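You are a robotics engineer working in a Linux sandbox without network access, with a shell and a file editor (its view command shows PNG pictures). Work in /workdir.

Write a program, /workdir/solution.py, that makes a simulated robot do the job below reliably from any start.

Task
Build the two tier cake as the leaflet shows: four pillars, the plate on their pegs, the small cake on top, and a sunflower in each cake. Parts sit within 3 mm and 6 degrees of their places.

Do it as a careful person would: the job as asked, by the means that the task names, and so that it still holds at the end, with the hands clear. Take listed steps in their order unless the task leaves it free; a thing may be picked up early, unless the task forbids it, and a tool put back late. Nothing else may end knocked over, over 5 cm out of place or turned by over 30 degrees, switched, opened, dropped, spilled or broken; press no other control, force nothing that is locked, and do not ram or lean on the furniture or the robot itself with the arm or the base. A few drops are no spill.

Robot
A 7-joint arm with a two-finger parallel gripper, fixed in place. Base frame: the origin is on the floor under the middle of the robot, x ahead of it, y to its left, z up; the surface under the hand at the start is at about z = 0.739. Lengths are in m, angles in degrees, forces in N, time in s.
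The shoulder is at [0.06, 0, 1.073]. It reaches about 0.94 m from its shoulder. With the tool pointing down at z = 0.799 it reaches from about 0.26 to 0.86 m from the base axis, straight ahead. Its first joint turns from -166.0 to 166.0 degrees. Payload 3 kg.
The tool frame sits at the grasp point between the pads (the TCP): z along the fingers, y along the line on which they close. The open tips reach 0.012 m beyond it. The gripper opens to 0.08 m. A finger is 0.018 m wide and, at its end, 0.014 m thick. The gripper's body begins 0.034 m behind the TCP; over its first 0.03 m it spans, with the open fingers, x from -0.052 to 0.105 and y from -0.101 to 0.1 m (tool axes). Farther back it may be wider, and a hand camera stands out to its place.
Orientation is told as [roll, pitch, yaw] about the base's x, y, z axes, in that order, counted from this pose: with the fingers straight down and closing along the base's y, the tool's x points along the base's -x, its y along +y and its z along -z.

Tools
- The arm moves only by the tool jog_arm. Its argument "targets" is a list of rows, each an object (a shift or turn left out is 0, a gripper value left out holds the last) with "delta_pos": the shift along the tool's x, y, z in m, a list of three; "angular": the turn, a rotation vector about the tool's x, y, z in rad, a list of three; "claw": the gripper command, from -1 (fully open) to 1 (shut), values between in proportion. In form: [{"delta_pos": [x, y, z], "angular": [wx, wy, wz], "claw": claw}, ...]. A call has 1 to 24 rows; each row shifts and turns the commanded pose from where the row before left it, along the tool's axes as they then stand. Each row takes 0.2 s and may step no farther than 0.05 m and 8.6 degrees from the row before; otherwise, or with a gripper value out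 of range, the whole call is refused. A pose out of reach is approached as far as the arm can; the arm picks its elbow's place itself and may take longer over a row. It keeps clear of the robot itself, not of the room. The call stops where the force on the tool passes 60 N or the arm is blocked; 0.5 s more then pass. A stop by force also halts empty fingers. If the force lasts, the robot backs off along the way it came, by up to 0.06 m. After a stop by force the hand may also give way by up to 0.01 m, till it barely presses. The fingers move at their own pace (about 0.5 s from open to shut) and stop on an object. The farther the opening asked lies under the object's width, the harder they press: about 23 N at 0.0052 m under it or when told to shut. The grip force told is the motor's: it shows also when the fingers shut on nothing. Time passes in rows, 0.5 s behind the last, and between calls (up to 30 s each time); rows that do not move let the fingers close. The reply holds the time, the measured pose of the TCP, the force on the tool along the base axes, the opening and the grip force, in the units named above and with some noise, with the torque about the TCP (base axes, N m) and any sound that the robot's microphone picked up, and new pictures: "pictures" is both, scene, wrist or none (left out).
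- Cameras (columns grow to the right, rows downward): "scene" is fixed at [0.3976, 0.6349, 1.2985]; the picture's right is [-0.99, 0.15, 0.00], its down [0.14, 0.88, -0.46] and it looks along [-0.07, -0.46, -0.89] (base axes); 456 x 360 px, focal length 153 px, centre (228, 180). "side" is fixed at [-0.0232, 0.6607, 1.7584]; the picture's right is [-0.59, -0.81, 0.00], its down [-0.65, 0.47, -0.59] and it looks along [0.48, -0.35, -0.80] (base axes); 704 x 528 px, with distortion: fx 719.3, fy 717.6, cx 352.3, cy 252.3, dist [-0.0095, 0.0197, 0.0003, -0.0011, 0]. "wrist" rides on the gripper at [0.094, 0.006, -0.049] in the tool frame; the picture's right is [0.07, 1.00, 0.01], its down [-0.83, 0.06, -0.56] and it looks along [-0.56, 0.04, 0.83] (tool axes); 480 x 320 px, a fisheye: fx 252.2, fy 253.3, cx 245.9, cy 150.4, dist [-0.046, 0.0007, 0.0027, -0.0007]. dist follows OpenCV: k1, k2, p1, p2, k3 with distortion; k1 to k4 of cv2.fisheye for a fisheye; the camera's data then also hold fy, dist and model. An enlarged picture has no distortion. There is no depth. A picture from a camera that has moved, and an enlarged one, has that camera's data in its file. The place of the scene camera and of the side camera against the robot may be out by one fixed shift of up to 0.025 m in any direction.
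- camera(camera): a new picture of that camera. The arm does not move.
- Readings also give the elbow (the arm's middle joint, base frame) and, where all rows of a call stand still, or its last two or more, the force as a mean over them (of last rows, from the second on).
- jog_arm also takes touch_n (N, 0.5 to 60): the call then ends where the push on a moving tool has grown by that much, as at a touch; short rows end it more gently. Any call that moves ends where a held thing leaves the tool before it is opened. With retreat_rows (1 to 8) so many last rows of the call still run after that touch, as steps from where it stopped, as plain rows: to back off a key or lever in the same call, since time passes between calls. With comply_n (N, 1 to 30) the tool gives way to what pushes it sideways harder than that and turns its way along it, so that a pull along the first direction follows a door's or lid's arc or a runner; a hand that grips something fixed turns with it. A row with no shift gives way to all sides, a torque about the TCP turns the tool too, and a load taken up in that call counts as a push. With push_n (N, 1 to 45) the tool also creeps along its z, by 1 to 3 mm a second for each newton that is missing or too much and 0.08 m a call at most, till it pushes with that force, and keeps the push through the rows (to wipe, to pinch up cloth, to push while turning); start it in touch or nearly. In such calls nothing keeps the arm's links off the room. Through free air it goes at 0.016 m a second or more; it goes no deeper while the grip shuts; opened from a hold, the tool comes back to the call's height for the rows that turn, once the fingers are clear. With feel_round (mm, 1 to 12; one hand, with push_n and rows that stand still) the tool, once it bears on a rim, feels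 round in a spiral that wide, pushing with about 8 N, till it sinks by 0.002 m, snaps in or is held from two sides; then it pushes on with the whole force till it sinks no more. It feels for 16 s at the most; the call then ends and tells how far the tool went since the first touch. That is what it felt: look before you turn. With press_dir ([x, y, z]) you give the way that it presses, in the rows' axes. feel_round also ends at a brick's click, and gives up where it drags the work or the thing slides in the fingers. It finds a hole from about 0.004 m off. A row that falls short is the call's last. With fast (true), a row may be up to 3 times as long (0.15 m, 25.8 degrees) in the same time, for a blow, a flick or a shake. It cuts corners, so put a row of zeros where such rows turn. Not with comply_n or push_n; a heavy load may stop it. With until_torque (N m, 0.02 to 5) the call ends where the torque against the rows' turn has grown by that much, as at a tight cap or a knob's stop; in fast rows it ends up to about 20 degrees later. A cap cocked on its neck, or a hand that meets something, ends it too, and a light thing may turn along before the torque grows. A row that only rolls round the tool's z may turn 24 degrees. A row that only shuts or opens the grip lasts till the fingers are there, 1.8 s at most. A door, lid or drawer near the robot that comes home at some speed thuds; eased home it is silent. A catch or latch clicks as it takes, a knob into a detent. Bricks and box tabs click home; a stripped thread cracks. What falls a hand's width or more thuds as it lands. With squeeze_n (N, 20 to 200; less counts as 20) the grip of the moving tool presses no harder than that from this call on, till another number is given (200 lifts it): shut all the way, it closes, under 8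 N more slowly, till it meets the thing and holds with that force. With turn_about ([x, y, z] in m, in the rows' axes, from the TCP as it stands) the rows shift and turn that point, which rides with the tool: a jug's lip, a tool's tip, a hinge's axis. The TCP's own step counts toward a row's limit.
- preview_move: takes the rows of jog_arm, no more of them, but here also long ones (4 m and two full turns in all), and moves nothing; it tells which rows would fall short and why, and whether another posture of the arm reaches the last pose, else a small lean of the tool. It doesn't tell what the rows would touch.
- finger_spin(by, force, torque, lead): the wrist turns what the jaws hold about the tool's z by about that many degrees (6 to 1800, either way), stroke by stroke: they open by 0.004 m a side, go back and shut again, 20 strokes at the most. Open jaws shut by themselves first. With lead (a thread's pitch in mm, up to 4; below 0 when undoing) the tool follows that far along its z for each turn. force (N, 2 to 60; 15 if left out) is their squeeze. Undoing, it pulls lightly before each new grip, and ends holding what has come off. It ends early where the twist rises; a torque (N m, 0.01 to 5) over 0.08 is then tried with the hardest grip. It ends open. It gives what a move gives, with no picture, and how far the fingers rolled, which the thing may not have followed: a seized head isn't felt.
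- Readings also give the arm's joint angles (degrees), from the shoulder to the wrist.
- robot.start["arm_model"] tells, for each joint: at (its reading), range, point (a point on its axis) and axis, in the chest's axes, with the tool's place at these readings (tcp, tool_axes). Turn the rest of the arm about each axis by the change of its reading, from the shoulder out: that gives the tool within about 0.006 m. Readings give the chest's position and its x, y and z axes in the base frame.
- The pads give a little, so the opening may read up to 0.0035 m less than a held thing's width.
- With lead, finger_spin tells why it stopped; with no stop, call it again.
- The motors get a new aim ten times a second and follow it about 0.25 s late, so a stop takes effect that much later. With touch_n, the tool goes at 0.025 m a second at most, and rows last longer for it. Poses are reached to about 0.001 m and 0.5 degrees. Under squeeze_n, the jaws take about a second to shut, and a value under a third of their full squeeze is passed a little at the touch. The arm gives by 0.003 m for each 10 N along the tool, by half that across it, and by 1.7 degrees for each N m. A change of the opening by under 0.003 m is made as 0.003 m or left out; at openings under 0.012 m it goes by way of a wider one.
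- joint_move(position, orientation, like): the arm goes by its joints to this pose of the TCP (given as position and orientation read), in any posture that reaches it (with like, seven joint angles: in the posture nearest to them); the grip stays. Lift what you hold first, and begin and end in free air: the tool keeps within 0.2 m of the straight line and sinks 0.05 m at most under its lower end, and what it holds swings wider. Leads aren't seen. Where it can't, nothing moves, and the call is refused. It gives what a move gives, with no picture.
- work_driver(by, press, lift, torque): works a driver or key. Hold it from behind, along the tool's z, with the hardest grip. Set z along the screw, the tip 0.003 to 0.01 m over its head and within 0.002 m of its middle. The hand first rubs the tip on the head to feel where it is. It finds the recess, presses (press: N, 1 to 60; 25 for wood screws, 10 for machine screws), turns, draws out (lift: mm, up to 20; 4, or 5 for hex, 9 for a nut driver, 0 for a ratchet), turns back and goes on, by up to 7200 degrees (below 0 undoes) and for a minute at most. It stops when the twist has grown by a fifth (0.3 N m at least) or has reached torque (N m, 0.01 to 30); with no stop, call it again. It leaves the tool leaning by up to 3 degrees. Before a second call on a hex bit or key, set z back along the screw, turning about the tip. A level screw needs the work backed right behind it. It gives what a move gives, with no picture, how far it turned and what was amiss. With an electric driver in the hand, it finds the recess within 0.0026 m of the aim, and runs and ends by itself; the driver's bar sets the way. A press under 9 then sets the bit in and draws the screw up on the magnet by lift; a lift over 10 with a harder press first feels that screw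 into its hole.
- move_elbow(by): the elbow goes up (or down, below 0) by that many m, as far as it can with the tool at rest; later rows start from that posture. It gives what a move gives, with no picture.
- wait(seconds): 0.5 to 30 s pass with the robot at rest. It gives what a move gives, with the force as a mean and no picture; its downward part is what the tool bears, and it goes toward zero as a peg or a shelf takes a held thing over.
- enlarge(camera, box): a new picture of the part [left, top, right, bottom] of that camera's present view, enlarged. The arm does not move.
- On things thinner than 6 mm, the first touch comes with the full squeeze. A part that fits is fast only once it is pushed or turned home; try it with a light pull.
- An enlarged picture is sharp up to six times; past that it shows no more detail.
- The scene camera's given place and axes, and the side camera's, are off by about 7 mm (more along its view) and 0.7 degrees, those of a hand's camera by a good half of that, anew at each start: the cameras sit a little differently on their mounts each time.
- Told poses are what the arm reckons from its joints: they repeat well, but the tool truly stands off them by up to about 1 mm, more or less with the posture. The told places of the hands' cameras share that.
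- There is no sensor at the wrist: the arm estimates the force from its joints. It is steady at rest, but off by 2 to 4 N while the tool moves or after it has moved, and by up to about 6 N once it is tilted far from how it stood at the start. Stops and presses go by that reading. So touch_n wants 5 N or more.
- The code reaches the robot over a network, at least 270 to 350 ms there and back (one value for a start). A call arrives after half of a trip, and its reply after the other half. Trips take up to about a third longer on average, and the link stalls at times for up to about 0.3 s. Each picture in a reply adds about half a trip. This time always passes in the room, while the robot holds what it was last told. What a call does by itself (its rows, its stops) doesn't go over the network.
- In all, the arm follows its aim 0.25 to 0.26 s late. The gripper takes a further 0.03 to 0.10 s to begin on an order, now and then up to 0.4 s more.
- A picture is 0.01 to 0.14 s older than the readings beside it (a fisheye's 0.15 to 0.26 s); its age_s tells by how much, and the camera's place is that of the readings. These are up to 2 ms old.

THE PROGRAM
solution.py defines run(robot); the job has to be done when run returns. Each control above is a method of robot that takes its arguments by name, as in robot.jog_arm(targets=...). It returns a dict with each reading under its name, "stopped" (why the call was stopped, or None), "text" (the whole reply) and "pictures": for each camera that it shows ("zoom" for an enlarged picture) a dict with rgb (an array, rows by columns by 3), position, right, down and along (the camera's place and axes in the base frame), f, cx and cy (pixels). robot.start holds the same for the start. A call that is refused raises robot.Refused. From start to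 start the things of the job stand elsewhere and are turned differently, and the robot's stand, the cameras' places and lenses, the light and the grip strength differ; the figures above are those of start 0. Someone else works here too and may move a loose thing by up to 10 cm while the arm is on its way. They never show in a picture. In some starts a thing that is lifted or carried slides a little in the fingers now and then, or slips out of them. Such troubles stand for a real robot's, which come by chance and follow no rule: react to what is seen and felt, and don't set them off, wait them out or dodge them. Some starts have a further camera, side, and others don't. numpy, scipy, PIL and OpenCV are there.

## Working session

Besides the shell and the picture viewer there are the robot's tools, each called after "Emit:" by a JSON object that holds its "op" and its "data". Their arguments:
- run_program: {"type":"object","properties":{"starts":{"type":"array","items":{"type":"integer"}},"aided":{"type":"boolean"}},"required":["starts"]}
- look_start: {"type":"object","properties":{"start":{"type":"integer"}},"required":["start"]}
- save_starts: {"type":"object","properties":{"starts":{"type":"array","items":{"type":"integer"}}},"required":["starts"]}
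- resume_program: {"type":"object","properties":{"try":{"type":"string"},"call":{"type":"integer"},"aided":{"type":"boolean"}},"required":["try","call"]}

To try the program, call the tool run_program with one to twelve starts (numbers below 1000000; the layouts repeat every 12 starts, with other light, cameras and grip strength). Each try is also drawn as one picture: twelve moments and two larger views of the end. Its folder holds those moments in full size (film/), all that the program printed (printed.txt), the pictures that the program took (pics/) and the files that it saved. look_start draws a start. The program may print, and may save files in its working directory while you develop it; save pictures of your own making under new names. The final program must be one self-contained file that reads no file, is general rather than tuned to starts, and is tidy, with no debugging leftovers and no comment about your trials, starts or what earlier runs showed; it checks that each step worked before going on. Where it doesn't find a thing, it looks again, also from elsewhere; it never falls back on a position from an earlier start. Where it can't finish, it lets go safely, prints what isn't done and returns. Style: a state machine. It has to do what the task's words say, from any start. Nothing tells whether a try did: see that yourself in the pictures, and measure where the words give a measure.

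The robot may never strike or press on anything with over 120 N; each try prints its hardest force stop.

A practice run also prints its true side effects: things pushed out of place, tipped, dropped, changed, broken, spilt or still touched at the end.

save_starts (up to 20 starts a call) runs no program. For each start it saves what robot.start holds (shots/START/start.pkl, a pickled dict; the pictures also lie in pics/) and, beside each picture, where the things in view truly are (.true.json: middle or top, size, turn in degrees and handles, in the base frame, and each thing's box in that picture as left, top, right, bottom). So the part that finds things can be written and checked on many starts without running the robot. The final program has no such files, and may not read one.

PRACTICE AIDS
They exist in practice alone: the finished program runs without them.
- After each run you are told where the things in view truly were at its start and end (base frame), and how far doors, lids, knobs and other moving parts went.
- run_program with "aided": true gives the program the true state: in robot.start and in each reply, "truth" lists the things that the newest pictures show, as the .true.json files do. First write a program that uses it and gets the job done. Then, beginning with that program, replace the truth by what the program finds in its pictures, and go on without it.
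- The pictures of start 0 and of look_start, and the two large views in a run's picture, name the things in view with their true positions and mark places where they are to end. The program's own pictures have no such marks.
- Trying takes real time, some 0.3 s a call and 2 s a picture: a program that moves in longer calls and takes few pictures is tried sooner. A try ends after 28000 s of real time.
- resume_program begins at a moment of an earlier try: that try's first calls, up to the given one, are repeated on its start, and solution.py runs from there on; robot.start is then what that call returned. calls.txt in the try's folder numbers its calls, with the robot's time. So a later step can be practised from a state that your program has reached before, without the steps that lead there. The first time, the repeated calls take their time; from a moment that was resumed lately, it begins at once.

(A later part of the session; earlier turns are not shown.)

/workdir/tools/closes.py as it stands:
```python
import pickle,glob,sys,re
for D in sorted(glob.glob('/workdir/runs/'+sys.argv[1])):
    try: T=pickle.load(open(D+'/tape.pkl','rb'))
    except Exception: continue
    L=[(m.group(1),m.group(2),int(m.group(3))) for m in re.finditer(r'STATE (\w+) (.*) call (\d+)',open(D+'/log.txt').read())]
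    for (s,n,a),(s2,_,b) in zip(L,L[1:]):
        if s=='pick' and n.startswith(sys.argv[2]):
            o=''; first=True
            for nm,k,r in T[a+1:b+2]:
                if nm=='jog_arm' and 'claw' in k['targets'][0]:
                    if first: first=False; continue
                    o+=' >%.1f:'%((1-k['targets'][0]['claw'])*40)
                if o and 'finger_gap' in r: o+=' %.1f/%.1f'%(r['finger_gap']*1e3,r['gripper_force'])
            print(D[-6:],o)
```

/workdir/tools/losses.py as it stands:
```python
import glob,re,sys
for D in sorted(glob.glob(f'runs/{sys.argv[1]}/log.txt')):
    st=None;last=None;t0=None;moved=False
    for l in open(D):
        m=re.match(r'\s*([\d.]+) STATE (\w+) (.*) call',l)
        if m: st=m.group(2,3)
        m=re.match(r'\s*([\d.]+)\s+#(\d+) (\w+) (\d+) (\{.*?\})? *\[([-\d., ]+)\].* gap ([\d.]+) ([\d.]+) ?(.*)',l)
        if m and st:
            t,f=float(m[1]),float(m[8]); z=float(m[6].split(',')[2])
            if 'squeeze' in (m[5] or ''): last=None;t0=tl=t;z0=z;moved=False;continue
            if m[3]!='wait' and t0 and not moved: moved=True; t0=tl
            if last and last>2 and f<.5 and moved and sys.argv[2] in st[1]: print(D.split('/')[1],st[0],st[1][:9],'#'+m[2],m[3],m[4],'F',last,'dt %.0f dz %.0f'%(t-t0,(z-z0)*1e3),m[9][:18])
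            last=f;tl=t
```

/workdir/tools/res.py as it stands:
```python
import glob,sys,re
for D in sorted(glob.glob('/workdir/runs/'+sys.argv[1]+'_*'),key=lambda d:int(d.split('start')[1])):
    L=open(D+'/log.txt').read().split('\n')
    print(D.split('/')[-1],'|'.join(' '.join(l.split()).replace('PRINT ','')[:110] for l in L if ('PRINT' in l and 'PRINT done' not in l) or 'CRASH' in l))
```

Emit:
{"op": "run_program", "data": {"starts": [112,113,114,115,116,117,118,119,120,121,122,123], "aided": true}}

```text
start 112: the program ran to its end; ended at 1526 s after 911 calls; force stops 0; side effects: tc upper broken; picture: runs/057_start112/film.png
truly, at the start (base frame, m): large lemon ring cake middle [0.343, 0.462, 0.779], turned -9.0 degrees; white cake pillar middle [0.063, 0.554, 0.786], turned -100.0 degrees; white cake pillar middle [0.102, 0.587, 0.786], turned -93.0 degrees; white cake pillar middle [0.142, 0.62, 0.786], turned -42.0 degrees; white cake pillar middle [0.181, 0.653, 0.786], turned 56.0 degrees; sunflower pick middle [-0.078, 0.668, 0.757], turned 119.0 degrees; white separator plate middle [0.629, 0.292, 0.75], turned -54.0 degrees; red velvet top tier middle [0.505, 0.143, 0.788], turned -24.0 degrees; sunflower pick middle [0.096, 0.822, 0.757], turned 95.0 degrees; pillar block middle [0.122, 0.603, 0.751], turned -50.0 degrees
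truly, at the end (base frame, m): large lemon ring cake middle [0.343, 0.462, 0.779], turned -9.0 degrees; white cake pillar middle [0.393, 0.498, 0.842], turned -140.0 degrees; white cake pillar middle [0.306, 0.512, 0.842], turned -118.0 degrees; white cake pillar middle [0.379, 0.412, 0.842], turned -83.0 degrees; white cake pillar middle [0.293, 0.426, 0.842], turned 46.0 degrees; sunflower pick middle [0.343, 0.461, 0.818], turned 89.0 degrees; white separator plate middle [0.343, 0.462, 0.901], turned -9.0 degrees; red velvet top tier middle [0.346, 0.461, 0.917], turned 21.0 degrees; sunflower pick middle [0.037, 0.898, 0.757], turned -95.0 degrees

start 113: the program ran to its end; ended at 1140 s after 660 calls; force stops 0; side effects: none; picture: runs/057_start113/film.png
truly, at the start (base frame, m): large lemon ring cake middle [0.56, 0.161, 0.785], turned -82.0 degrees; white cake pillar middle [0.422, 0.411, 0.792], turned -175.0 degrees; white cake pillar middle [0.47, 0.39, 0.792], turned 141.0 degrees; white cake pillar middle [0.518, 0.369, 0.792], turned -17.0 degrees; white cake pillar middle [0.566, 0.348, 0.792], turned 94.0 degrees; sunflower pick middle [0.484, 0.63, 0.763], turned -163.0 degrees; white separator plate middle [0.608, -0.203, 0.756], turned 174.0 degrees; red velvet top tier middle [0.374, -0.219, 0.795], turned -65.0 degrees; sunflower pick middle [0.686, 0.495, 0.763], turned 14.0 degrees; pillar block middle [0.494, 0.38, 0.757], turned -114.0 degrees; flower block middle [0.524, 0.537, 0.757], turned -71.0 degrees
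truly, at the end (base frame, m): large lemon ring cake middle [0.56, 0.161, 0.785], turned -82.0 degrees; white cake pillar middle [0.598, 0.211, 0.849], turned 162.0 degrees; white cake pillar middle [0.511, 0.199, 0.849], turned 119.0 degrees; white cake pillar middle [0.611, 0.124, 0.849], turned -55.0 degrees; white cake pillar middle [0.523, 0.111, 0.849], turned -44.0 degrees; sunflower pick middle [0.561, 0.162, 0.825], turned 158.0 degrees; white separator plate middle [0.561, 0.161, 0.91], turned -172.0 degrees; red velvet top tier middle [0.563, 0.159, 0.926], turned 0.0 degrees; sunflower pick middle [0.562, 0.161, 0.947], turned -65.0 degrees

start 114: the program ran to its end; ended at 1008 s after 602 calls; force stops 0; side effects: none; picture: runs/057_start114/film.png
truly, at the start (base frame, m): large lemon ring cake middle [0.436, 0.236, 0.782], turned -172.0 degrees; white cake pillar middle [0.415, 0.485, 0.789], turned -175.0 degrees; white cake pillar middle [0.467, 0.491, 0.789], turned 3.0 degrees; white cake pillar middle [0.519, 0.497, 0.789], turned 46.0 degrees; white cake pillar middle [0.571, 0.502, 0.789], turned 15.0 degrees; sunflower pick middle [0.4, 0.672, 0.76], turned 160.0 degrees; white separator plate middle [0.549, -0.029, 0.753], turned 33.0 degrees; red velvet top tier middle [0.396, -0.114, 0.792], turned 161.0 degrees; sunflower pick middle [0.597, 0.668, 0.754], turned -124.0 degrees; round riser middle [0.382, -0.126, 0.749], turned -103.0 degrees; leaflet middle [0.814, 0.005, 0.86], turned -79.0 degrees
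truly, at the end (base frame, m): large lemon ring cake middle [0.436, 0.236, 0.782], turned -172.0 degrees; white cake pillar middle [0.474, 0.286, 0.846], turned 164.0 degrees; white cake pillar middle [0.386, 0.274, 0.846], turned -4.0 degrees; white cake pillar middle [0.487, 0.198, 0.846], turned 24.0 degrees; white cake pillar middle [0.399, 0.186, 0.846], turned 82.0 degrees; sunflower pick middle [0.436, 0.236, 0.822], turned -128.0 degrees; white separator plate middle [0.437, 0.236, 0.907], turned 98.0 degrees; red velvet top tier middle [0.436, 0.237, 0.923], turned -139.0 degrees; sunflower pick middle [0.437, 0.236, 0.944], turned 87.0 degrees

start 115: the program ran to its end; ended at 884 s after 510 calls; force stops 0; side effects: none; picture: runs/057_start115/film.png
truly, at the start (base frame, m): large lemon ring cake middle [0.566, -0.35, 0.788], turned -128.0 degrees; white cake pillar middle [0.647, -0.092, 0.795], turned -64.0 degrees; white cake pillar middle [0.686, -0.131, 0.795], turned 144.0 degrees; white cake pillar middle [0.725, -0.169, 0.795], turned 120.0 degrees; white cake pillar middle [0.764, -0.208, 0.795], turned 52.0 degrees; sunflower pick middle [0.812, 0.024, 0.765], turned 152.0 degrees; white separator plate middle [0.369, -0.57, 0.758], turned -139.0 degrees; red velvet top tier middle [0.23, -0.453, 0.796], turned -80.0 degrees; sunflower pick middle [0.942, -0.121, 0.765], turned 17.0 degrees; pillar block middle [0.705, -0.15, 0.758], turned -135.0 degrees; flower block middle [0.756, -0.059, 0.758], turned -138.0 degrees
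truly, at the end (base frame, m): large lemon ring cake middle [0.566, -0.35, 0.788], turned -128.0 degrees; white cake pillar middle [0.631, -0.342, 0.855], turned -88.0 degrees; white cake pillar middle [0.558, -0.284, 0.855], turned 135.0 degrees; white cake pillar middle [0.574, -0.415, 0.855], turned 96.0 degrees; white cake pillar middle [0.5, -0.357, 0.855], turned 28.0 degrees; sunflower pick middle [0.566, -0.35, 0.83], turned 108.0 degrees; white separator plate middle [0.566, -0.35, 0.919], turned -128.0 degrees; red velvet top tier middle [0.567, -0.35, 0.936], turned -51.0 degrees; sunflower pick middle [0.565, -0.35, 0.958], turned 171.0 degrees

start 116: the program ran to its end; ended at 775 s after 448 calls; force stops 0; side effects: none; picture: runs/057_start116/film.png
truly, at the start (base frame, m): large lemon ring cake middle [0.514, 0.272, 0.792], turned -135.0 degrees; white cake pillar middle [0.294, 0.403, 0.799], turned -131.0 degrees; white cake pillar middle [0.333, 0.436, 0.799], turned 141.0 degrees; white cake pillar middle [0.373, 0.469, 0.799], turned 125.0 degrees; white cake pillar middle [0.412, 0.502, 0.799], turned 166.0 degrees; sunflower pick middle [0.171, 0.545, 0.775], turned 42.0 degrees; white separator plate middle [0.792, 0.125, 0.764], turned -57.0 degrees; red velvet top tier middle [0.598, 0.046, 0.802], turned 180.0 degrees; sunflower pick middle [0.494, 0.665, 0.771], turned -103.0 degrees; pillar block middle [0.353, 0.453, 0.764], turned -50.0 degrees; flower block middle [0.197, 0.519, 0.764], turned -19.0 degrees
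truly, at the end (base frame, m): large lemon ring cake middle [0.514, 0.272, 0.792], turned -135.0 degrees; white cake pillar middle [0.576, 0.272, 0.855], turned -161.0 degrees; white cake pillar middle [0.515, 0.334, 0.855], turned 110.0 degrees; white cake pillar middle [0.513, 0.211, 0.855], turned 93.0 degrees; white cake pillar middle [0.453, 0.273, 0.855], turned 135.0 degrees; sunflower pick middle [0.515, 0.273, 0.832], turned -13.0 degrees; white separator plate middle [0.514, 0.273, 0.916], turned -45.0 degrees; red velvet top tier middle [0.514, 0.273, 0.931], turned -139.0 degrees; sunflower pick middle [0.514, 0.273, 0.952], turned -116.0 degrees

start 117: the program ran to its end; ended at 881 s after 513 calls; force stops 0; side effects: none; picture: runs/057_start117/film.png
truly, at the start (base frame, m): large lemon ring cake middle [0.595, 0.14, 0.784], turned -98.0 degrees; white cake pillar middle [0.393, 0.366, 0.79], turned -67.0 degrees; white cake pillar middle [0.443, 0.359, 0.79], turned -132.0 degrees; white cake pillar middle [0.494, 0.351, 0.79], turned 30.0 degrees; white cake pillar middle [0.544, 0.344, 0.79], turned -17.0 degrees; sunflower pick middle [0.376, 0.477, 0.762], turned -104.0 degrees; white separator plate middle [0.636, -0.138, 0.755], turned -81.0 degrees; red velvet top tier middle [0.446, -0.283, 0.794], turned -56.0 degrees; sunflower pick middle [0.695, 0.58, 0.762], turned -8.0 degrees; pillar block middle [0.468, 0.355, 0.756], turned -98.0 degrees; flower block middle [0.571, 0.465, 0.756], turned -80.0 degrees
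truly, at the end (base frame, m): large lemon ring cake middle [0.594, 0.14, 0.784], turned -98.0 degrees; white cake pillar middle [0.643, 0.177, 0.846], turned -88.0 degrees; white cake pillar middle [0.558, 0.189, 0.846], turned -154.0 degrees; white cake pillar middle [0.632, 0.092, 0.846], turned -4.0 degrees; white cake pillar middle [0.546, 0.103, 0.846], turned -29.0 degrees; sunflower pick middle [0.594, 0.141, 0.823], turned -140.0 degrees; white separator plate middle [0.595, 0.14, 0.906], turned -8.0 degrees; red velvet top tier middle [0.595, 0.141, 0.921], turned -65.0 degrees; sunflower pick middle [0.595, 0.139, 0.941], turned 154.0 degrees

start 118: the program ran to its end; ended at 821 s after 457 calls; force stops 0; side effects: none; picture: runs/057_start118/film.png
truly, at the start (base frame, m): large lemon ring cake middle [0.577, 0.217, 0.786], turned -110.0 degrees; white cake pillar middle [0.467, 0.437, 0.793], turned 42.0 degrees; white cake pillar middle [0.52, 0.439, 0.793], turned 103.0 degrees; white cake pillar middle [0.573, 0.441, 0.793], turned 85.0 degrees; white cake pillar middle [0.627, 0.443, 0.793], turned -151.0 degrees; sunflower pick middle [0.481, 0.674, 0.764], turned 177.0 degrees; white separator plate middle [0.608, -0.085, 0.757], turned 100.0 degrees; red velvet top tier middle [0.42, -0.134, 0.794], turned 103.0 degrees; sunflower pick middle [0.692, 0.633, 0.764], turned 162.0 degrees
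truly, at the end (base frame, m): large lemon ring cake middle [0.577, 0.217, 0.786], turned -110.0 degrees; white cake pillar middle [0.635, 0.244, 0.851], turned 20.0 degrees; white cake pillar middle [0.551, 0.275, 0.851], turned 84.0 degrees; white cake pillar middle [0.604, 0.16, 0.851], turned 66.0 degrees; white cake pillar middle [0.519, 0.191, 0.851], turned -171.0 degrees; sunflower pick middle [0.578, 0.218, 0.827], turned 174.0 degrees; white separator plate middle [0.578, 0.217, 0.914], turned 159.0 degrees; red velvet top tier middle [0.576, 0.219, 0.93], turned 153.0 degrees; sunflower pick middle [0.577, 0.218, 0.951], turned -39.0 degrees

start 119: the program ran to its end; ended at 1119 s after 630 calls; force stops 0; side effects: tc riser on the floor; picture: runs/057_start119/film.png
truly, at the start (base frame, m): large lemon ring cake middle [0.525, 0.382, 0.791], turned 50.0 degrees; white cake pillar middle [0.334, 0.538, 0.798], turned -14.0 degrees; white cake pillar middle [0.372, 0.577, 0.798], turned 149.0 degrees; white cake pillar middle [0.41, 0.616, 0.798], turned 171.0 degrees; white cake pillar middle [0.448, 0.655, 0.798], turned -81.0 degrees; sunflower pick middle [0.19, 0.596, 0.773], turned 93.0 degrees; white separator plate middle [0.808, 0.196, 0.761], turned -56.0 degrees; red velvet top tier middle [0.682, 0.059, 0.799], turned -51.0 degrees; sunflower pick middle [0.363, 0.776, 0.768], turned 156.0 degrees
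truly, at the end (base frame, m): large lemon ring cake middle [0.525, 0.382, 0.791], turned 50.0 degrees; white cake pillar middle [0.59, 0.388, 0.858], turned -40.0 degrees; white cake pillar middle [0.519, 0.448, 0.858], turned 138.0 degrees; white cake pillar middle [0.53, 0.317, 0.858], turned 144.0 degrees; white cake pillar middle [0.46, 0.377, 0.858], turned -167.0 degrees; sunflower pick middle [0.525, 0.383, 0.833], turned 54.0 degrees; white separator plate middle [0.525, 0.383, 0.921], turned -40.0 degrees; red velvet top tier middle [0.525, 0.382, 0.938], turned -76.0 degrees; sunflower pick middle [0.524, 0.383, 0.959], turned -29.0 degrees

start 120: the program ran to its end; ended at 765 s after 441 calls; force stops 0; side effects: none; picture: runs/057_start120/film.png
truly, at the start (base frame, m): large lemon ring cake middle [0.454, 0.202, 0.789], turned -96.0 degrees; white cake pillar middle [0.306, 0.417, 0.796], turned 109.0 degrees; white cake pillar middle [0.358, 0.433, 0.796], turned -37.0 degrees; white cake pillar middle [0.41, 0.448, 0.796], turned -4.0 degrees; white cake pillar middle [0.462, 0.464, 0.796], turned 155.0 degrees; sunflower pick middle [0.585, 0.542, 0.766], turned 171.0 degrees; white separator plate middle [0.575, -0.087, 0.759], turned -82.0 degrees; red velvet top tier middle [0.386, -0.138, 0.797], turned 104.0 degrees; sunflower pick middle [0.571, 0.72, 0.766], turned -130.0 degrees; pillar block middle [0.384, 0.441, 0.759], turned -73.0 degrees
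truly, at the end (base frame, m): large lemon ring cake middle [0.454, 0.202, 0.789], turned -96.0 degrees; white cake pillar middle [0.504, 0.243, 0.855], turned 70.0 degrees; white cake pillar middle [0.413, 0.253, 0.855], turned -58.0 degrees; white cake pillar middle [0.494, 0.152, 0.855], turned -25.0 degrees; white cake pillar middle [0.403, 0.161, 0.855], turned 135.0 degrees; sunflower pick middle [0.454, 0.202, 0.83], turned 128.0 degrees; white separator plate middle [0.453, 0.202, 0.919], turned -96.0 degrees; red velvet top tier middle [0.454, 0.201, 0.935], turned 141.0 degrees; sunflower pick middle [0.454, 0.202, 0.957], turned 28.0 degrees

start 121: the program ran to its end; ended at 1363 s after 746 calls; force stops 0; side effects: tc upper broken; tc upper is still touched; picture: runs/057_start121/film.png
truly, at the start (base frame, m): large lemon ring cake middle [0.258, 0.486, 0.792], turned -120.0 degrees; white cake pillar middle [0.016, 0.559, 0.799], turned 161.0 degrees; white cake pillar middle [0.043, 0.603, 0.799], turned -120.0 degrees; white cake pillar middle [0.071, 0.647, 0.799], turned 130.0 degrees; white cake pillar middle [0.098, 0.691, 0.799], turned 61.0 degrees; sunflower pick middle [-0.081, 0.785, 0.771], turned 35.0 degrees; white separator plate middle [0.593, 0.377, 0.764], turned -36.0 degrees; red velvet top tier middle [0.416, 0.163, 0.801], turned 147.0 degrees; sunflower pick middle [0.218, 0.854, 0.771], turned 47.0 degrees; pillar block middle [0.057, 0.625, 0.764], turned -32.0 degrees
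truly, at the end (base frame, m): large lemon ring cake middle [0.258, 0.486, 0.792], turned -120.0 degrees; white cake pillar middle [0.242, 0.546, 0.855], turned 145.0 degrees; white cake pillar middle [0.199, 0.47, 0.855], turned -140.0 degrees; white cake pillar middle [0.318, 0.502, 0.855], turned 111.0 degrees; white cake pillar middle [0.274, 0.426, 0.855], turned 17.0 degrees; sunflower pick middle [0.258, 0.487, 0.832], turned 32.0 degrees; white separator plate middle [0.261, 0.481, 0.922], turned -26.0 degrees; red velvet top tier middle [0.224, 0.324, 1.15], turned -132.0 degrees; sunflower pick middle [0.218, 0.854, 0.771], turned 47.0 degrees

start 122: the program ran to its end; ended at 831 s after 506 calls; force stops 0; side effects: none; picture: runs/057_start122/film.png
truly, at the start (base frame, m): large lemon ring cake middle [0.326, 0.396, 0.785], turned -67.0 degrees; white cake pillar middle [0.163, 0.547, 0.792], turned 34.0 degrees; white cake pillar middle [0.21, 0.573, 0.792], turned -147.0 degrees; white cake pillar middle [0.256, 0.6, 0.792], turned -168.0 degrees; white cake pillar middle [0.303, 0.626, 0.792], turned 162.0 degrees; sunflower pick middle [-0.034, 0.696, 0.762], turned 100.0 degrees; white separator plate middle [0.664, 0.132, 0.755], turned -113.0 degrees; red velvet top tier middle [0.47, 0.007, 0.793], turned -146.0 degrees; sunflower pick middle [0.07, 0.779, 0.762], turned 13.0 degrees; pillar block middle [0.233, 0.587, 0.755], turned -60.0 degrees
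truly, at the end (base frame, m): large lemon ring cake middle [0.326, 0.396, 0.785], turned -67.0 degrees; white cake pillar middle [0.35, 0.456, 0.85], turned 12.0 degrees; white cake pillar middle [0.266, 0.42, 0.85], turned -154.0 degrees; white cake pillar middle [0.386, 0.372, 0.85], turned 169.0 degrees; white cake pillar middle [0.302, 0.336, 0.85], turned 139.0 degrees; sunflower pick middle [0.327, 0.396, 0.825], turned 62.0 degrees; white separator plate middle [0.326, 0.397, 0.913], turned -67.0 degrees; red velvet top tier middle [0.327, 0.395, 0.929], turned -113.0 degrees; sunflower pick middle [0.327, 0.397, 0.95], turned -22.0 degrees

start 123: the program ran to its end; ended at 788 s after 447 calls; force stops 0; side effects: none; picture: runs/057_start123/film.png
truly, at the start (base frame, m): large lemon ring cake middle [0.509, 0.147, 0.794], turned -76.0 degrees; white cake pillar middle [0.459, 0.395, 0.801], turned 86.0 degrees; white cake pillar middle [0.512, 0.399, 0.801], turned 40.0 degrees; white cake pillar middle [0.564, 0.404, 0.801], turned -35.0 degrees; white cake pillar middle [0.617, 0.408, 0.801], turned -79.0 degrees; sunflower pick middle [0.422, 0.501, 0.772], turned 175.0 degrees; white separator plate middle [0.621, -0.211, 0.765], turned 88.0 degrees; red velvet top tier middle [0.422, -0.186, 0.804], turned 169.0 degrees; sunflower pick middle [0.691, 0.61, 0.772], turned -104.0 degrees
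truly, at the end (base frame, m): large lemon ring cake middle [0.509, 0.147, 0.794], turned -76.0 degrees; white cake pillar middle [0.542, 0.202, 0.859], turned 70.0 degrees; white cake pillar middle [0.454, 0.18, 0.859], turned 2.0 degrees; white cake pillar middle [0.564, 0.115, 0.859], turned -65.0 degrees; white cake pillar middle [0.476, 0.092, 0.859], turned -94.0 degrees; sunflower pick middle [0.51, 0.147, 0.835], turned -122.0 degrees; white separator plate middle [0.509, 0.147, 0.921], turned 104.0 degrees; red velvet top tier middle [0.509, 0.145, 0.938], turned -145.0 degrees; sunflower pick middle [0.508, 0.147, 0.958], turned 49.0 degrees
```

```bash
cd /workdir && python tools/res.py 057 | cut -c1-250; grep -l 'leant on' runs/057*/log.txt; python tools/losses.py '057*' ''; python tools/closes.py '057_*' small | cut -c1-150
```

```text
057_start112 730.9 pick: the fingers did not meet the sunflower|829.2 pick: the arm does not reach far enough for the overturned sunflower|939.8 pick: the arm does not reach far enough for the overturned sunflower|1027.8 pick: the arm does not reach 
057_start113 216.4 insert: the sunflower is not in the hand as it was|304.6 the top of the large cake does not show as it should|679.0 pick: the arm was stopped: stopped in row 6: the held thing left the tool; the commanded pose is now the|940.4 inse
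057_start114 163.5 pick: the fingers did not meet the sunflower|734.6 pick: the arm was stopped: stopped in row 9: the held thing left the tool; the commanded pose is now the|1008.0 the cake is built
057_start115 542.8 pick: the plate is no longer where it was|884.1 the cake is built
057_start116 774.7 the cake is built
057_start117 607.0 pick: the arm was stopped: stopped in row 9: the held thing left the tool; the commanded pose is now the|880.4 the cake is built
057_start118 820.3 the cake is built
057_start119 610.3 carry: the arm was stopped: stopped in row 6: the held thing left the tool; the commanded pose is now th|833.7 carry: the arm was stopped: stopped in row 11: the held thing left the tool; the commanded pose is now t|1118.9 the cake
057_start120 764.8 the cake is built
057_start121 571.3 pick: the fingers did not meet the plate|814.8 insert: the small cake is not in the hand as it was|950.0 carry: the small cake is not in the hand as it was|1044.7 the top of the large cake does not show as it should|1107.8 carry: t
057_start122 510.2 pick: the plate is no longer where it was|830.8 the cake is built
057_start123 787.8 the cake is built
057_start113 insert sunflower #110 jog_ 5 F 4.8 dt 23 dz 97   j24,-6
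057_start113 pick plate on  #387 jog_ 9 F 19.0 dt 2 dz 32 stopped in row 6: 
057_start113 insert small cak #534 jog_ 1 F 45.3 dt 28 dz 162   j17,6
057_start114 pick small cak #439 jog_ 9 F 8.5 dt 3 dz 50 stopped in row 9: 
057_start117 pick small cak #355 jog_ 9 F 7.4 dt 2 dz 51 stopped in row 9: 
057_start119 carry plate on  #342 jog_ 18 F 20.9 dt 8 dz 126 stopped in row 6: 
057_start119 carry small cak #470 jog_ 24 F 4.6 dt 8 dz 248 stopped in row 11:
057_start121 insert small cak #455 jog_ 5 F 7.4 dt 30 dz 183 stopped in row 1: 
057_start121 pick small cak #538 jog_ 9 F 32.3 dt 3 dz 49   j66,7
057_start121 carry small cak #626 wait 0 F 22.9 dt 4 dz 50   j68,-7
057_start123 insert small cak #383 jog_ 1 F 25.8 dt 29 dz 165   j18,7
art112  >43.3: 46.2/13.4 43.5/5.5 43.5/4.3 >40.1: 41.3/14.0 40.8/10.0 38.1/44.3 40.2/0.2 40.5/0.4 40.5/3.1 40.5/3.2 40.5/3.2
art113  >44.2: 45.2/10.5 44.5/2.7 44.5/3.0 >41.0: 42.1/9.4 41.7/8.6 41.7/8.8 41.7/8.3 41.7/8.5
art114  >44.4: 46.2/10.5 45.6/8.5 45.6/8.5 42.8/0.1 42.8/0.1 42.8/0.0 42.8/0.2
art114  >44.4: 47.1/16.2 46.2/12.0 46.2/11.6 46.2/11.9 46.2/11.8
art115  >46.8: 48.1/8.5 47.4/5.2 47.4/3.0 >43.6: 45.3/9.2 45.3/8.2 45.3/7.7 45.3/7.8
art116  >43.5: 45.1/12.0 43.7/7.7 43.4/7.0 43.4/6.3 >40.3: 41.6/13.5 41.6/12.8 41.6/12.5 41.6/12.7
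art117  >43.1: 44.2/8.4 44.2/7.4 45.5/0.1 42.5/0.0 42.5/0.0 42.5/0.1
art117  >43.1: 43.9/5.5 43.8/4.8 >39.9: 41.0/9.6 41.0/9.9 41.0/9.4 41.0/9.1
art118  >45.3: 48.6/12.5 45.7/8.2 45.6/7.3 45.7/7.1 45.7/6.7
art119  >46.5: 46.0/3.4 45.8/3.1 >43.3: 43.6/3.6 43.6/3.6 43.8/4.8 43.8/4.6
art119  >46.5: 46.4/15.3 46.4/2.7 >43.3: 43.8/6.8 43.8/4.2 43.8/4.5 43.8/4.7
art120  >46.2: 48.4/14.2 47.0/7.8 47.0/8.0 46.7/7.0 46.7/7.9
art121  >43.5: 45.8/16.9 44.3/5.6 44.5/6.1 >40.3: 42.3/12.8 41.9/10.6 41.9/10.6 41.7/10.5 41.5/9.3
art121  >43.5: 41.3/34.7 41.1/33.0 41.0/32.7 41.0/31.6 41.0/32.2 41.0/32.3 41.0/32.3 43.6/0.0 43.6/0.1
art121  >43.5: 41.3/33.5 41.3/33.6 41.3/33.1 41.3/32.7 41.3/33.4 41.3/33.1 41.3/32.7 38.9/22.9 43.6/0.0
art121  >43.5: 43.8/0.7 43.8/0.1 >40.3: 41.9/9.5 41.5/8.6 42.3/11.7 42.4/11.9 42.5/12.2 42.5/12.1
art122  >45.5: 46.7/8.6 47.0/5.6 47.0/6.4 >42.3: 44.8/14.0 44.8/13.6 44.5/12.9 44.5/13.0
art123  >45.0: 46.8/14.5 45.4/0.2 45.1/0.6 44.9/0.9 >41.8: 42.5/6.4 42.7/6.8 42.7/7.2 42.7/7.3
```

```bash
cd /workdir && ls && wc -l src/*.py && cat src/01_base.py src/05_arm.py
```

```text
dev
mk
mr
pics
runs
shots
solution.py
src
start0
tools
  120 src/01_base.py
  144 src/02_shapes.py
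  228 src/03_sight.py
  175 src/04_find.py
  185 src/05_arm.py
  194 src/06_plan.py
  430 src/07_job.py
 1476 total
"""Builds the two tier cake: sunflower, four pillars, plate, small cake, sunflower.

Everything is measured with the wrist camera. A sweep over the table finds the things roughly by
their colours; their outlines, fitted in enlarged pictures, then give their poses on the table, in
the hand and on the cake. The state machine at the end of the file (class Job) takes each part
through FIND, PICK, CARRY, INSERT, RELEASE and VERIFY, and goes back wherever a check fails.
"""
from contextlib import suppress
from dataclasses import dataclass, replace
from functools import reduce
from itertools import product

import cv2
import numpy as np
from scipy import ndimage
from scipy.spatial.transform import Rotation

# ------------------------------------------------------------------------------------- geometry

MM = 0.001
DEG = np.pi / 180
X, Y, UP = np.eye(3)
FINGERS_DOWN = np.diag([-1.0, 1.0, -1.0])
SHOULDER = np.array([0.06, 0.0, 1.073])
UPPER_ARM, FOREARM = 0.327, 0.393


class Trouble(Exception):
    """A step did not go as it should."""


def rotation(vector):
    return Rotation.from_rotvec(vector).as_matrix()


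def rotation_vector(matrix):
    return Rotation.from_matrix(matrix).as_rotvec()


def yaw(angle):
    c, s = np.cos(angle), np.sin(angle)
    return np.array([[c, -s, 0.0], [s, c, 0.0], [0.0, 0.0, 1.0]])


def norm(vectors):
    return np.linalg.norm(vectors, axis=-1)


def unit(vectors):
    return vectors / (norm(vectors)[..., None] + 1e-12)


def swing(a, b):
    """The shortest turn from direction a to direction b, as a rotation vector."""
    normal = np.cross(a, b)
    return unit(normal) * np.arctan2(norm(normal), a @ b)


def wrap(angle, period=2 * np.pi):
    return (angle + period / 2) % period - period / 2


def bearing(point):
    return np.arctan2(point[1], point[0] - SHOULDER[0])


def reach(point):
    return norm((point - SHOULDER)[:2])


def polar(angle, radius, z):
    return np.array([SHOULDER[0] + radius * np.cos(angle), radius * np.sin(angle), z])


def circle(count, start=0.0):
    angles = start + np.arange(count) * 2 * np.pi / count
    return np.stack([np.cos(angles), np.sin(angles), np.zeros(count)], axis=1)


def lattice(low, high, step=np.inf):
    """Points that fill a box; its corners alone when no step is given."""
    axes = [np.linspace(a, b, 2 + int(abs(b - a) / step)) for a, b in zip(low, high)]
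    return np.stack(np.meshgrid(*axes), axis=-1).reshape(-1, 3)


class Pose:
    """A place p and the axes R of a frame."""

    def __init__(self, p=(0, 0, 0), R=None):
        self.p = np.array(p, float)
        self.R = np.eye(3) if R is None else R

    def __matmul__(self, other):
        return Pose(self.outward(other.p), self.R @ other.R)

    def inverse(self):
        return Pose(-self.p @ self.R, self.R.T)

    def outward(self, points):
        return points @ self.R.T + self.p

    def inward(self, points):
        return (points - self.p) @ self.R

    def shifted(self, by):
        return Pose(self.p + by, self.R)

    @property
    def axis(self):
        return self.R[:, 2]

    @property
    def tilt(self):
        return np.arccos(np.clip(self.R[2, 2], -1, 1))

    @property
    def heading(self):
        return np.arctan2(self.R[1, 0] - self.R[0, 1], self.R[0, 0] + self.R[1, 1])


# ---------------------------------------------------------------------------------- arm and eye

def stance(pose):
    """A tool pose as bearing, reach, height, lean (two values) and twist of the wrist."""
    attitude = yaw(-bearing(pose.p)) @ pose.R @ FINGERS_DOWN
    lean = swing(UP, attitude[:, 2])
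    twist = Pose(R=rotation(-lean) @ attitude).heading
    return np.r_[bearing(pose.p), reach(pose.p), pose.p[2], lean[:2], wrap(twist - 45 * DEG) + 45 * DEG]


def from_stance(angle, radius, z, lean_x=0.0, lean_y=0.0, twist=0.0):
    return Pose(polar(angle, radius, z),
                yaw(angle) @ rotation([lean_x, lean_y, 0]) @ yaw(twist) @ FINGERS_DOWN)


def wrist(tool):
    """Where the forearm ends."""
    return tool.outward(np.r_[0.088 * unit(tool.inward(SHOULDER)[:2]), -0.207])


def stretch(tool):
    """How far the wrist is from the shoulder; the arm is straight at 0.719 m."""
    return norm(wrist(tool) - SHOULDER)


def back_bend(tool):
    """How far the hand is bent up from the forearm; past 35 degrees the elbow has to swing aside."""
    length = stretch(tool)
    slope = (np.arcsin((wrist(tool) - SHOULDER)[2] / length) - 12 * DEG
             - np.arccos(min(1, (length ** 2 + FOREARM ** 2 - UPPER_ARM ** 2) / (2 * FOREARM * length))))
    return np.arcsin(tool.axis @ yaw(bearing(wrist(tool))) @ (-np.sin(slope), 0, np.cos(slope)))


def route(start, goal, height, stride):
    """Poses, one a row, that lead up to a height, round the robot and down to the goal."""
    first, last = stance(start), stance(goal)
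    raised = [np.r_[end[:2], max(height, end[2]), end[3:]] for end in (first, last)]
    for corner, end in zip(raised, (start, goal)):
        corner[1] -= max(0, stretch(from_stance(*corner)) - max(0.7, stretch(end)))
    stances = [first]
    for a, b in zip([first, *raised], [*raised, last]):
        change = b - a
        length = np.hypot(change[0] * max(a[1], b[1]), norm(change[1:3]))
        lean = max(norm(a[3:5]), norm(b[3:5]))
        turn = abs(change[0] + change[5]) + norm(change[3:5]) + abs(change[0]) * lean
        count = int(np.ceil(max(length, 0.31 * turn) / stride - 1e-6))
        stances += list(np.linspace(a, b, count + 1)[1:])
    eased = ndimage.uniform_filter1d(np.array(stances + [last] * 2), 3, axis=0, mode="nearest")
    return [from_stance(*one) for one in eased]


def line(start, goal, step):
    turn = rotation_vector(start.R.T @ goal.R)
    count = int(max(norm(goal.p - start.p) / step, norm(turn) / (5 * DEG))) + 1
    return [Pose(start.p + share * (goal.p - start.p), start.R @ rotation(share * turn))
            for share in np.arange(1, count + 1) / count]


class Arm:
    ROW_TIME = 0.2
    PAD_GIVE = 0.13 * MM   # for each newton
    JAW_STEP = 3.2 * MM    # the jaws make no smaller move

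    def __init__(self, robot):
        self.robot = robot
        self.note(robot.start)

    def note(self, reply):
        turned = Rotation.from_euler("xyz", reply["orientation"], degrees=True).as_matrix()
        self.pose = Pose(reply["position"], turned @ FINGERS_DOWN)
        self.force = np.array(reply["wrist_force"], float)
        self.gap, self.squeeze = reply["finger_gap"], reply["gripper_force"]
        self.joints = reply["joint angles"]
        return reply.get("stopped")

    def rows(self, path):
        steps = [a.inverse() @ b for a, b in zip([self.pose] + path, path)]
        return [{"delta_pos": step.p.tolist(), "angular": rotation_vector(step.R).tolist()}
                for step in steps]

    def can_follow(self, path):
        thinned = path[::-(len(path) // 24 + 1)][::-1]
        try:
            return "fall short" not in self.robot.preview_move(targets=self.rows(thinned))["text"]
        except self.robot.Refused:
            return False

    def follow(self, path, **options):
        """Moves through the poses; returns why it was stopped, if it was."""
        for _ in range(6):
            rows = self.rows(path)
            stops = (self.note(self.robot.jog_arm(targets=rows[first:first + 24], **options))
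                     for first in range(0, len(rows), 24))
            stopped = next(filter(None, stops), None)
            if not (stopped and "left the tool" in stopped and self.holds()):
                break
            nearest = np.argmin([norm(pose.outward(0.1 * X) - self.pose.outward(0.1 * X)) for pose in path])
            path = line(self.pose, path[nearest], 0.01) + path[nearest + 1:]
        return stopped

    def slide(self, goal, speed, **options):
        return self.follow(line(self.pose, goal, speed * self.ROW_TIME), **options)

    def settle(self, goal, point=np.zeros(3), within=0.3 * MM):
        """Nudges the sticking joints until a point that rides with the tool stands over its goal."""
        for attempt in range(10):
            lack = goal.outward(point) - self.pose.outward(point)
            if norm(lack * (1, 1, 0.3)) < within * (1 + attempt / 8):
                break
            aim = self.pose.shifted(lack)
            self.follow([aim.shifted(1.5 * MM * UP), aim, aim, aim])

    def raise_elbow(self):
        """Brings back an elbow that has wandered off to one side; the tool stays where it is."""
        if abs(self.joints[2]) > 20:
            angles = Rotation.from_matrix(self.pose.R @ FINGERS_DOWN).as_euler("xyz", degrees=True)
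            like = [min(bearing(self.pose.p) / DEG, 95), self.joints[1], 0, *self.joints[3:]]
            with suppress(self.robot.Refused):
                self.note(self.robot.joint_move(position=self.pose.p.tolist(), orientation=angles.tolist(),
                                                like=[float(angle) for angle in like]))

    def rest(self):
        self.note(self.robot.wait(seconds=0.5))

    def set_gap(self, gap):
        """Sends the jaws to that gap, at their gentle pace, and waits until they stand."""
        rows = [{"claw": float(np.clip(1 - gap / 0.04, -1, 1))}] + [{"delta_pos": [0, 0, 0]}] * 2
        for _ in range(3):
            self.note(self.robot.jog_arm(targets=rows, squeeze_n=20))
            if self.gap > gap - self.JAW_STEP:
                break
        for _ in range(6):
            before = self.gap
            self.rest()
            if abs(self.gap - before) < 0.3 * MM and self.gap > gap - 1.5 * MM:
                break

    def close_on(self, gap, force):
        """Closes to that gap, and a step further if the thing is too soft to bear that force."""
        self.set_gap(gap)
        if self.squeeze < 0.8 * force:
            self.set_gap(max(self.JAW_STEP, gap - self.JAW_STEP))

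    def holds(self):
        """Whether something still presses on the pads; a light grip may read as none for a moment."""
        for _ in range(2):
            if self.squeeze < 0.9:
                self.rest()
        return self.squeeze >= 0.9


class Eye:
    """The wrist camera."""

    def __init__(self, robot, arm):
        self.robot, self.arm = robot, arm
        view = View(robot.camera(camera="wrist")["pictures"]["wrist"], Pose(), Pose())
        self.lens = view.lens
        self.bracket = arm.pose.inverse() @ view.told   # where the camera is said to sit on the tool
        self.mount = Pose()                             # how it truly sits against that

    def pixels(self, tool, points):
        return self.lens.pixels((tool @ self.bracket @ self.mount).inward(points))

    def look(self, points=None, margin=0.0):
        """A picture, enlarged to the given points and a margin (m) round them where they allow it."""
        self.arm.rest()
        box = None
        if points is not None:
            around = points[:, None] + margin * np.vstack([np.eye(3), -np.eye(3)])
            pixels = self.pixels(self.arm.pose, around.reshape(-1, 3)).clip(0, self.lens.size)
            side = max(int(np.ptp(pixels, axis=0).max()), 80)
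            if side < self.lens.size[1]:
                corner = np.clip((pixels.min(0) + pixels.max(0) - side) // 2, 0, self.lens.size - side)
                box = [int(value) for value in (*corner, *(corner + side))]
        if box:
            picture = self.robot.enlarge(camera="wrist", box=box)["pictures"]["zoom"]
        else:
            picture = self.robot.camera(camera="wrist")["pictures"]["wrist"]
        view = View(picture, self.mount, self.bracket)
        for hull in finger_hulls(self.arm.gap):
            view.screen(view.tool.outward(hull))
        return view
```

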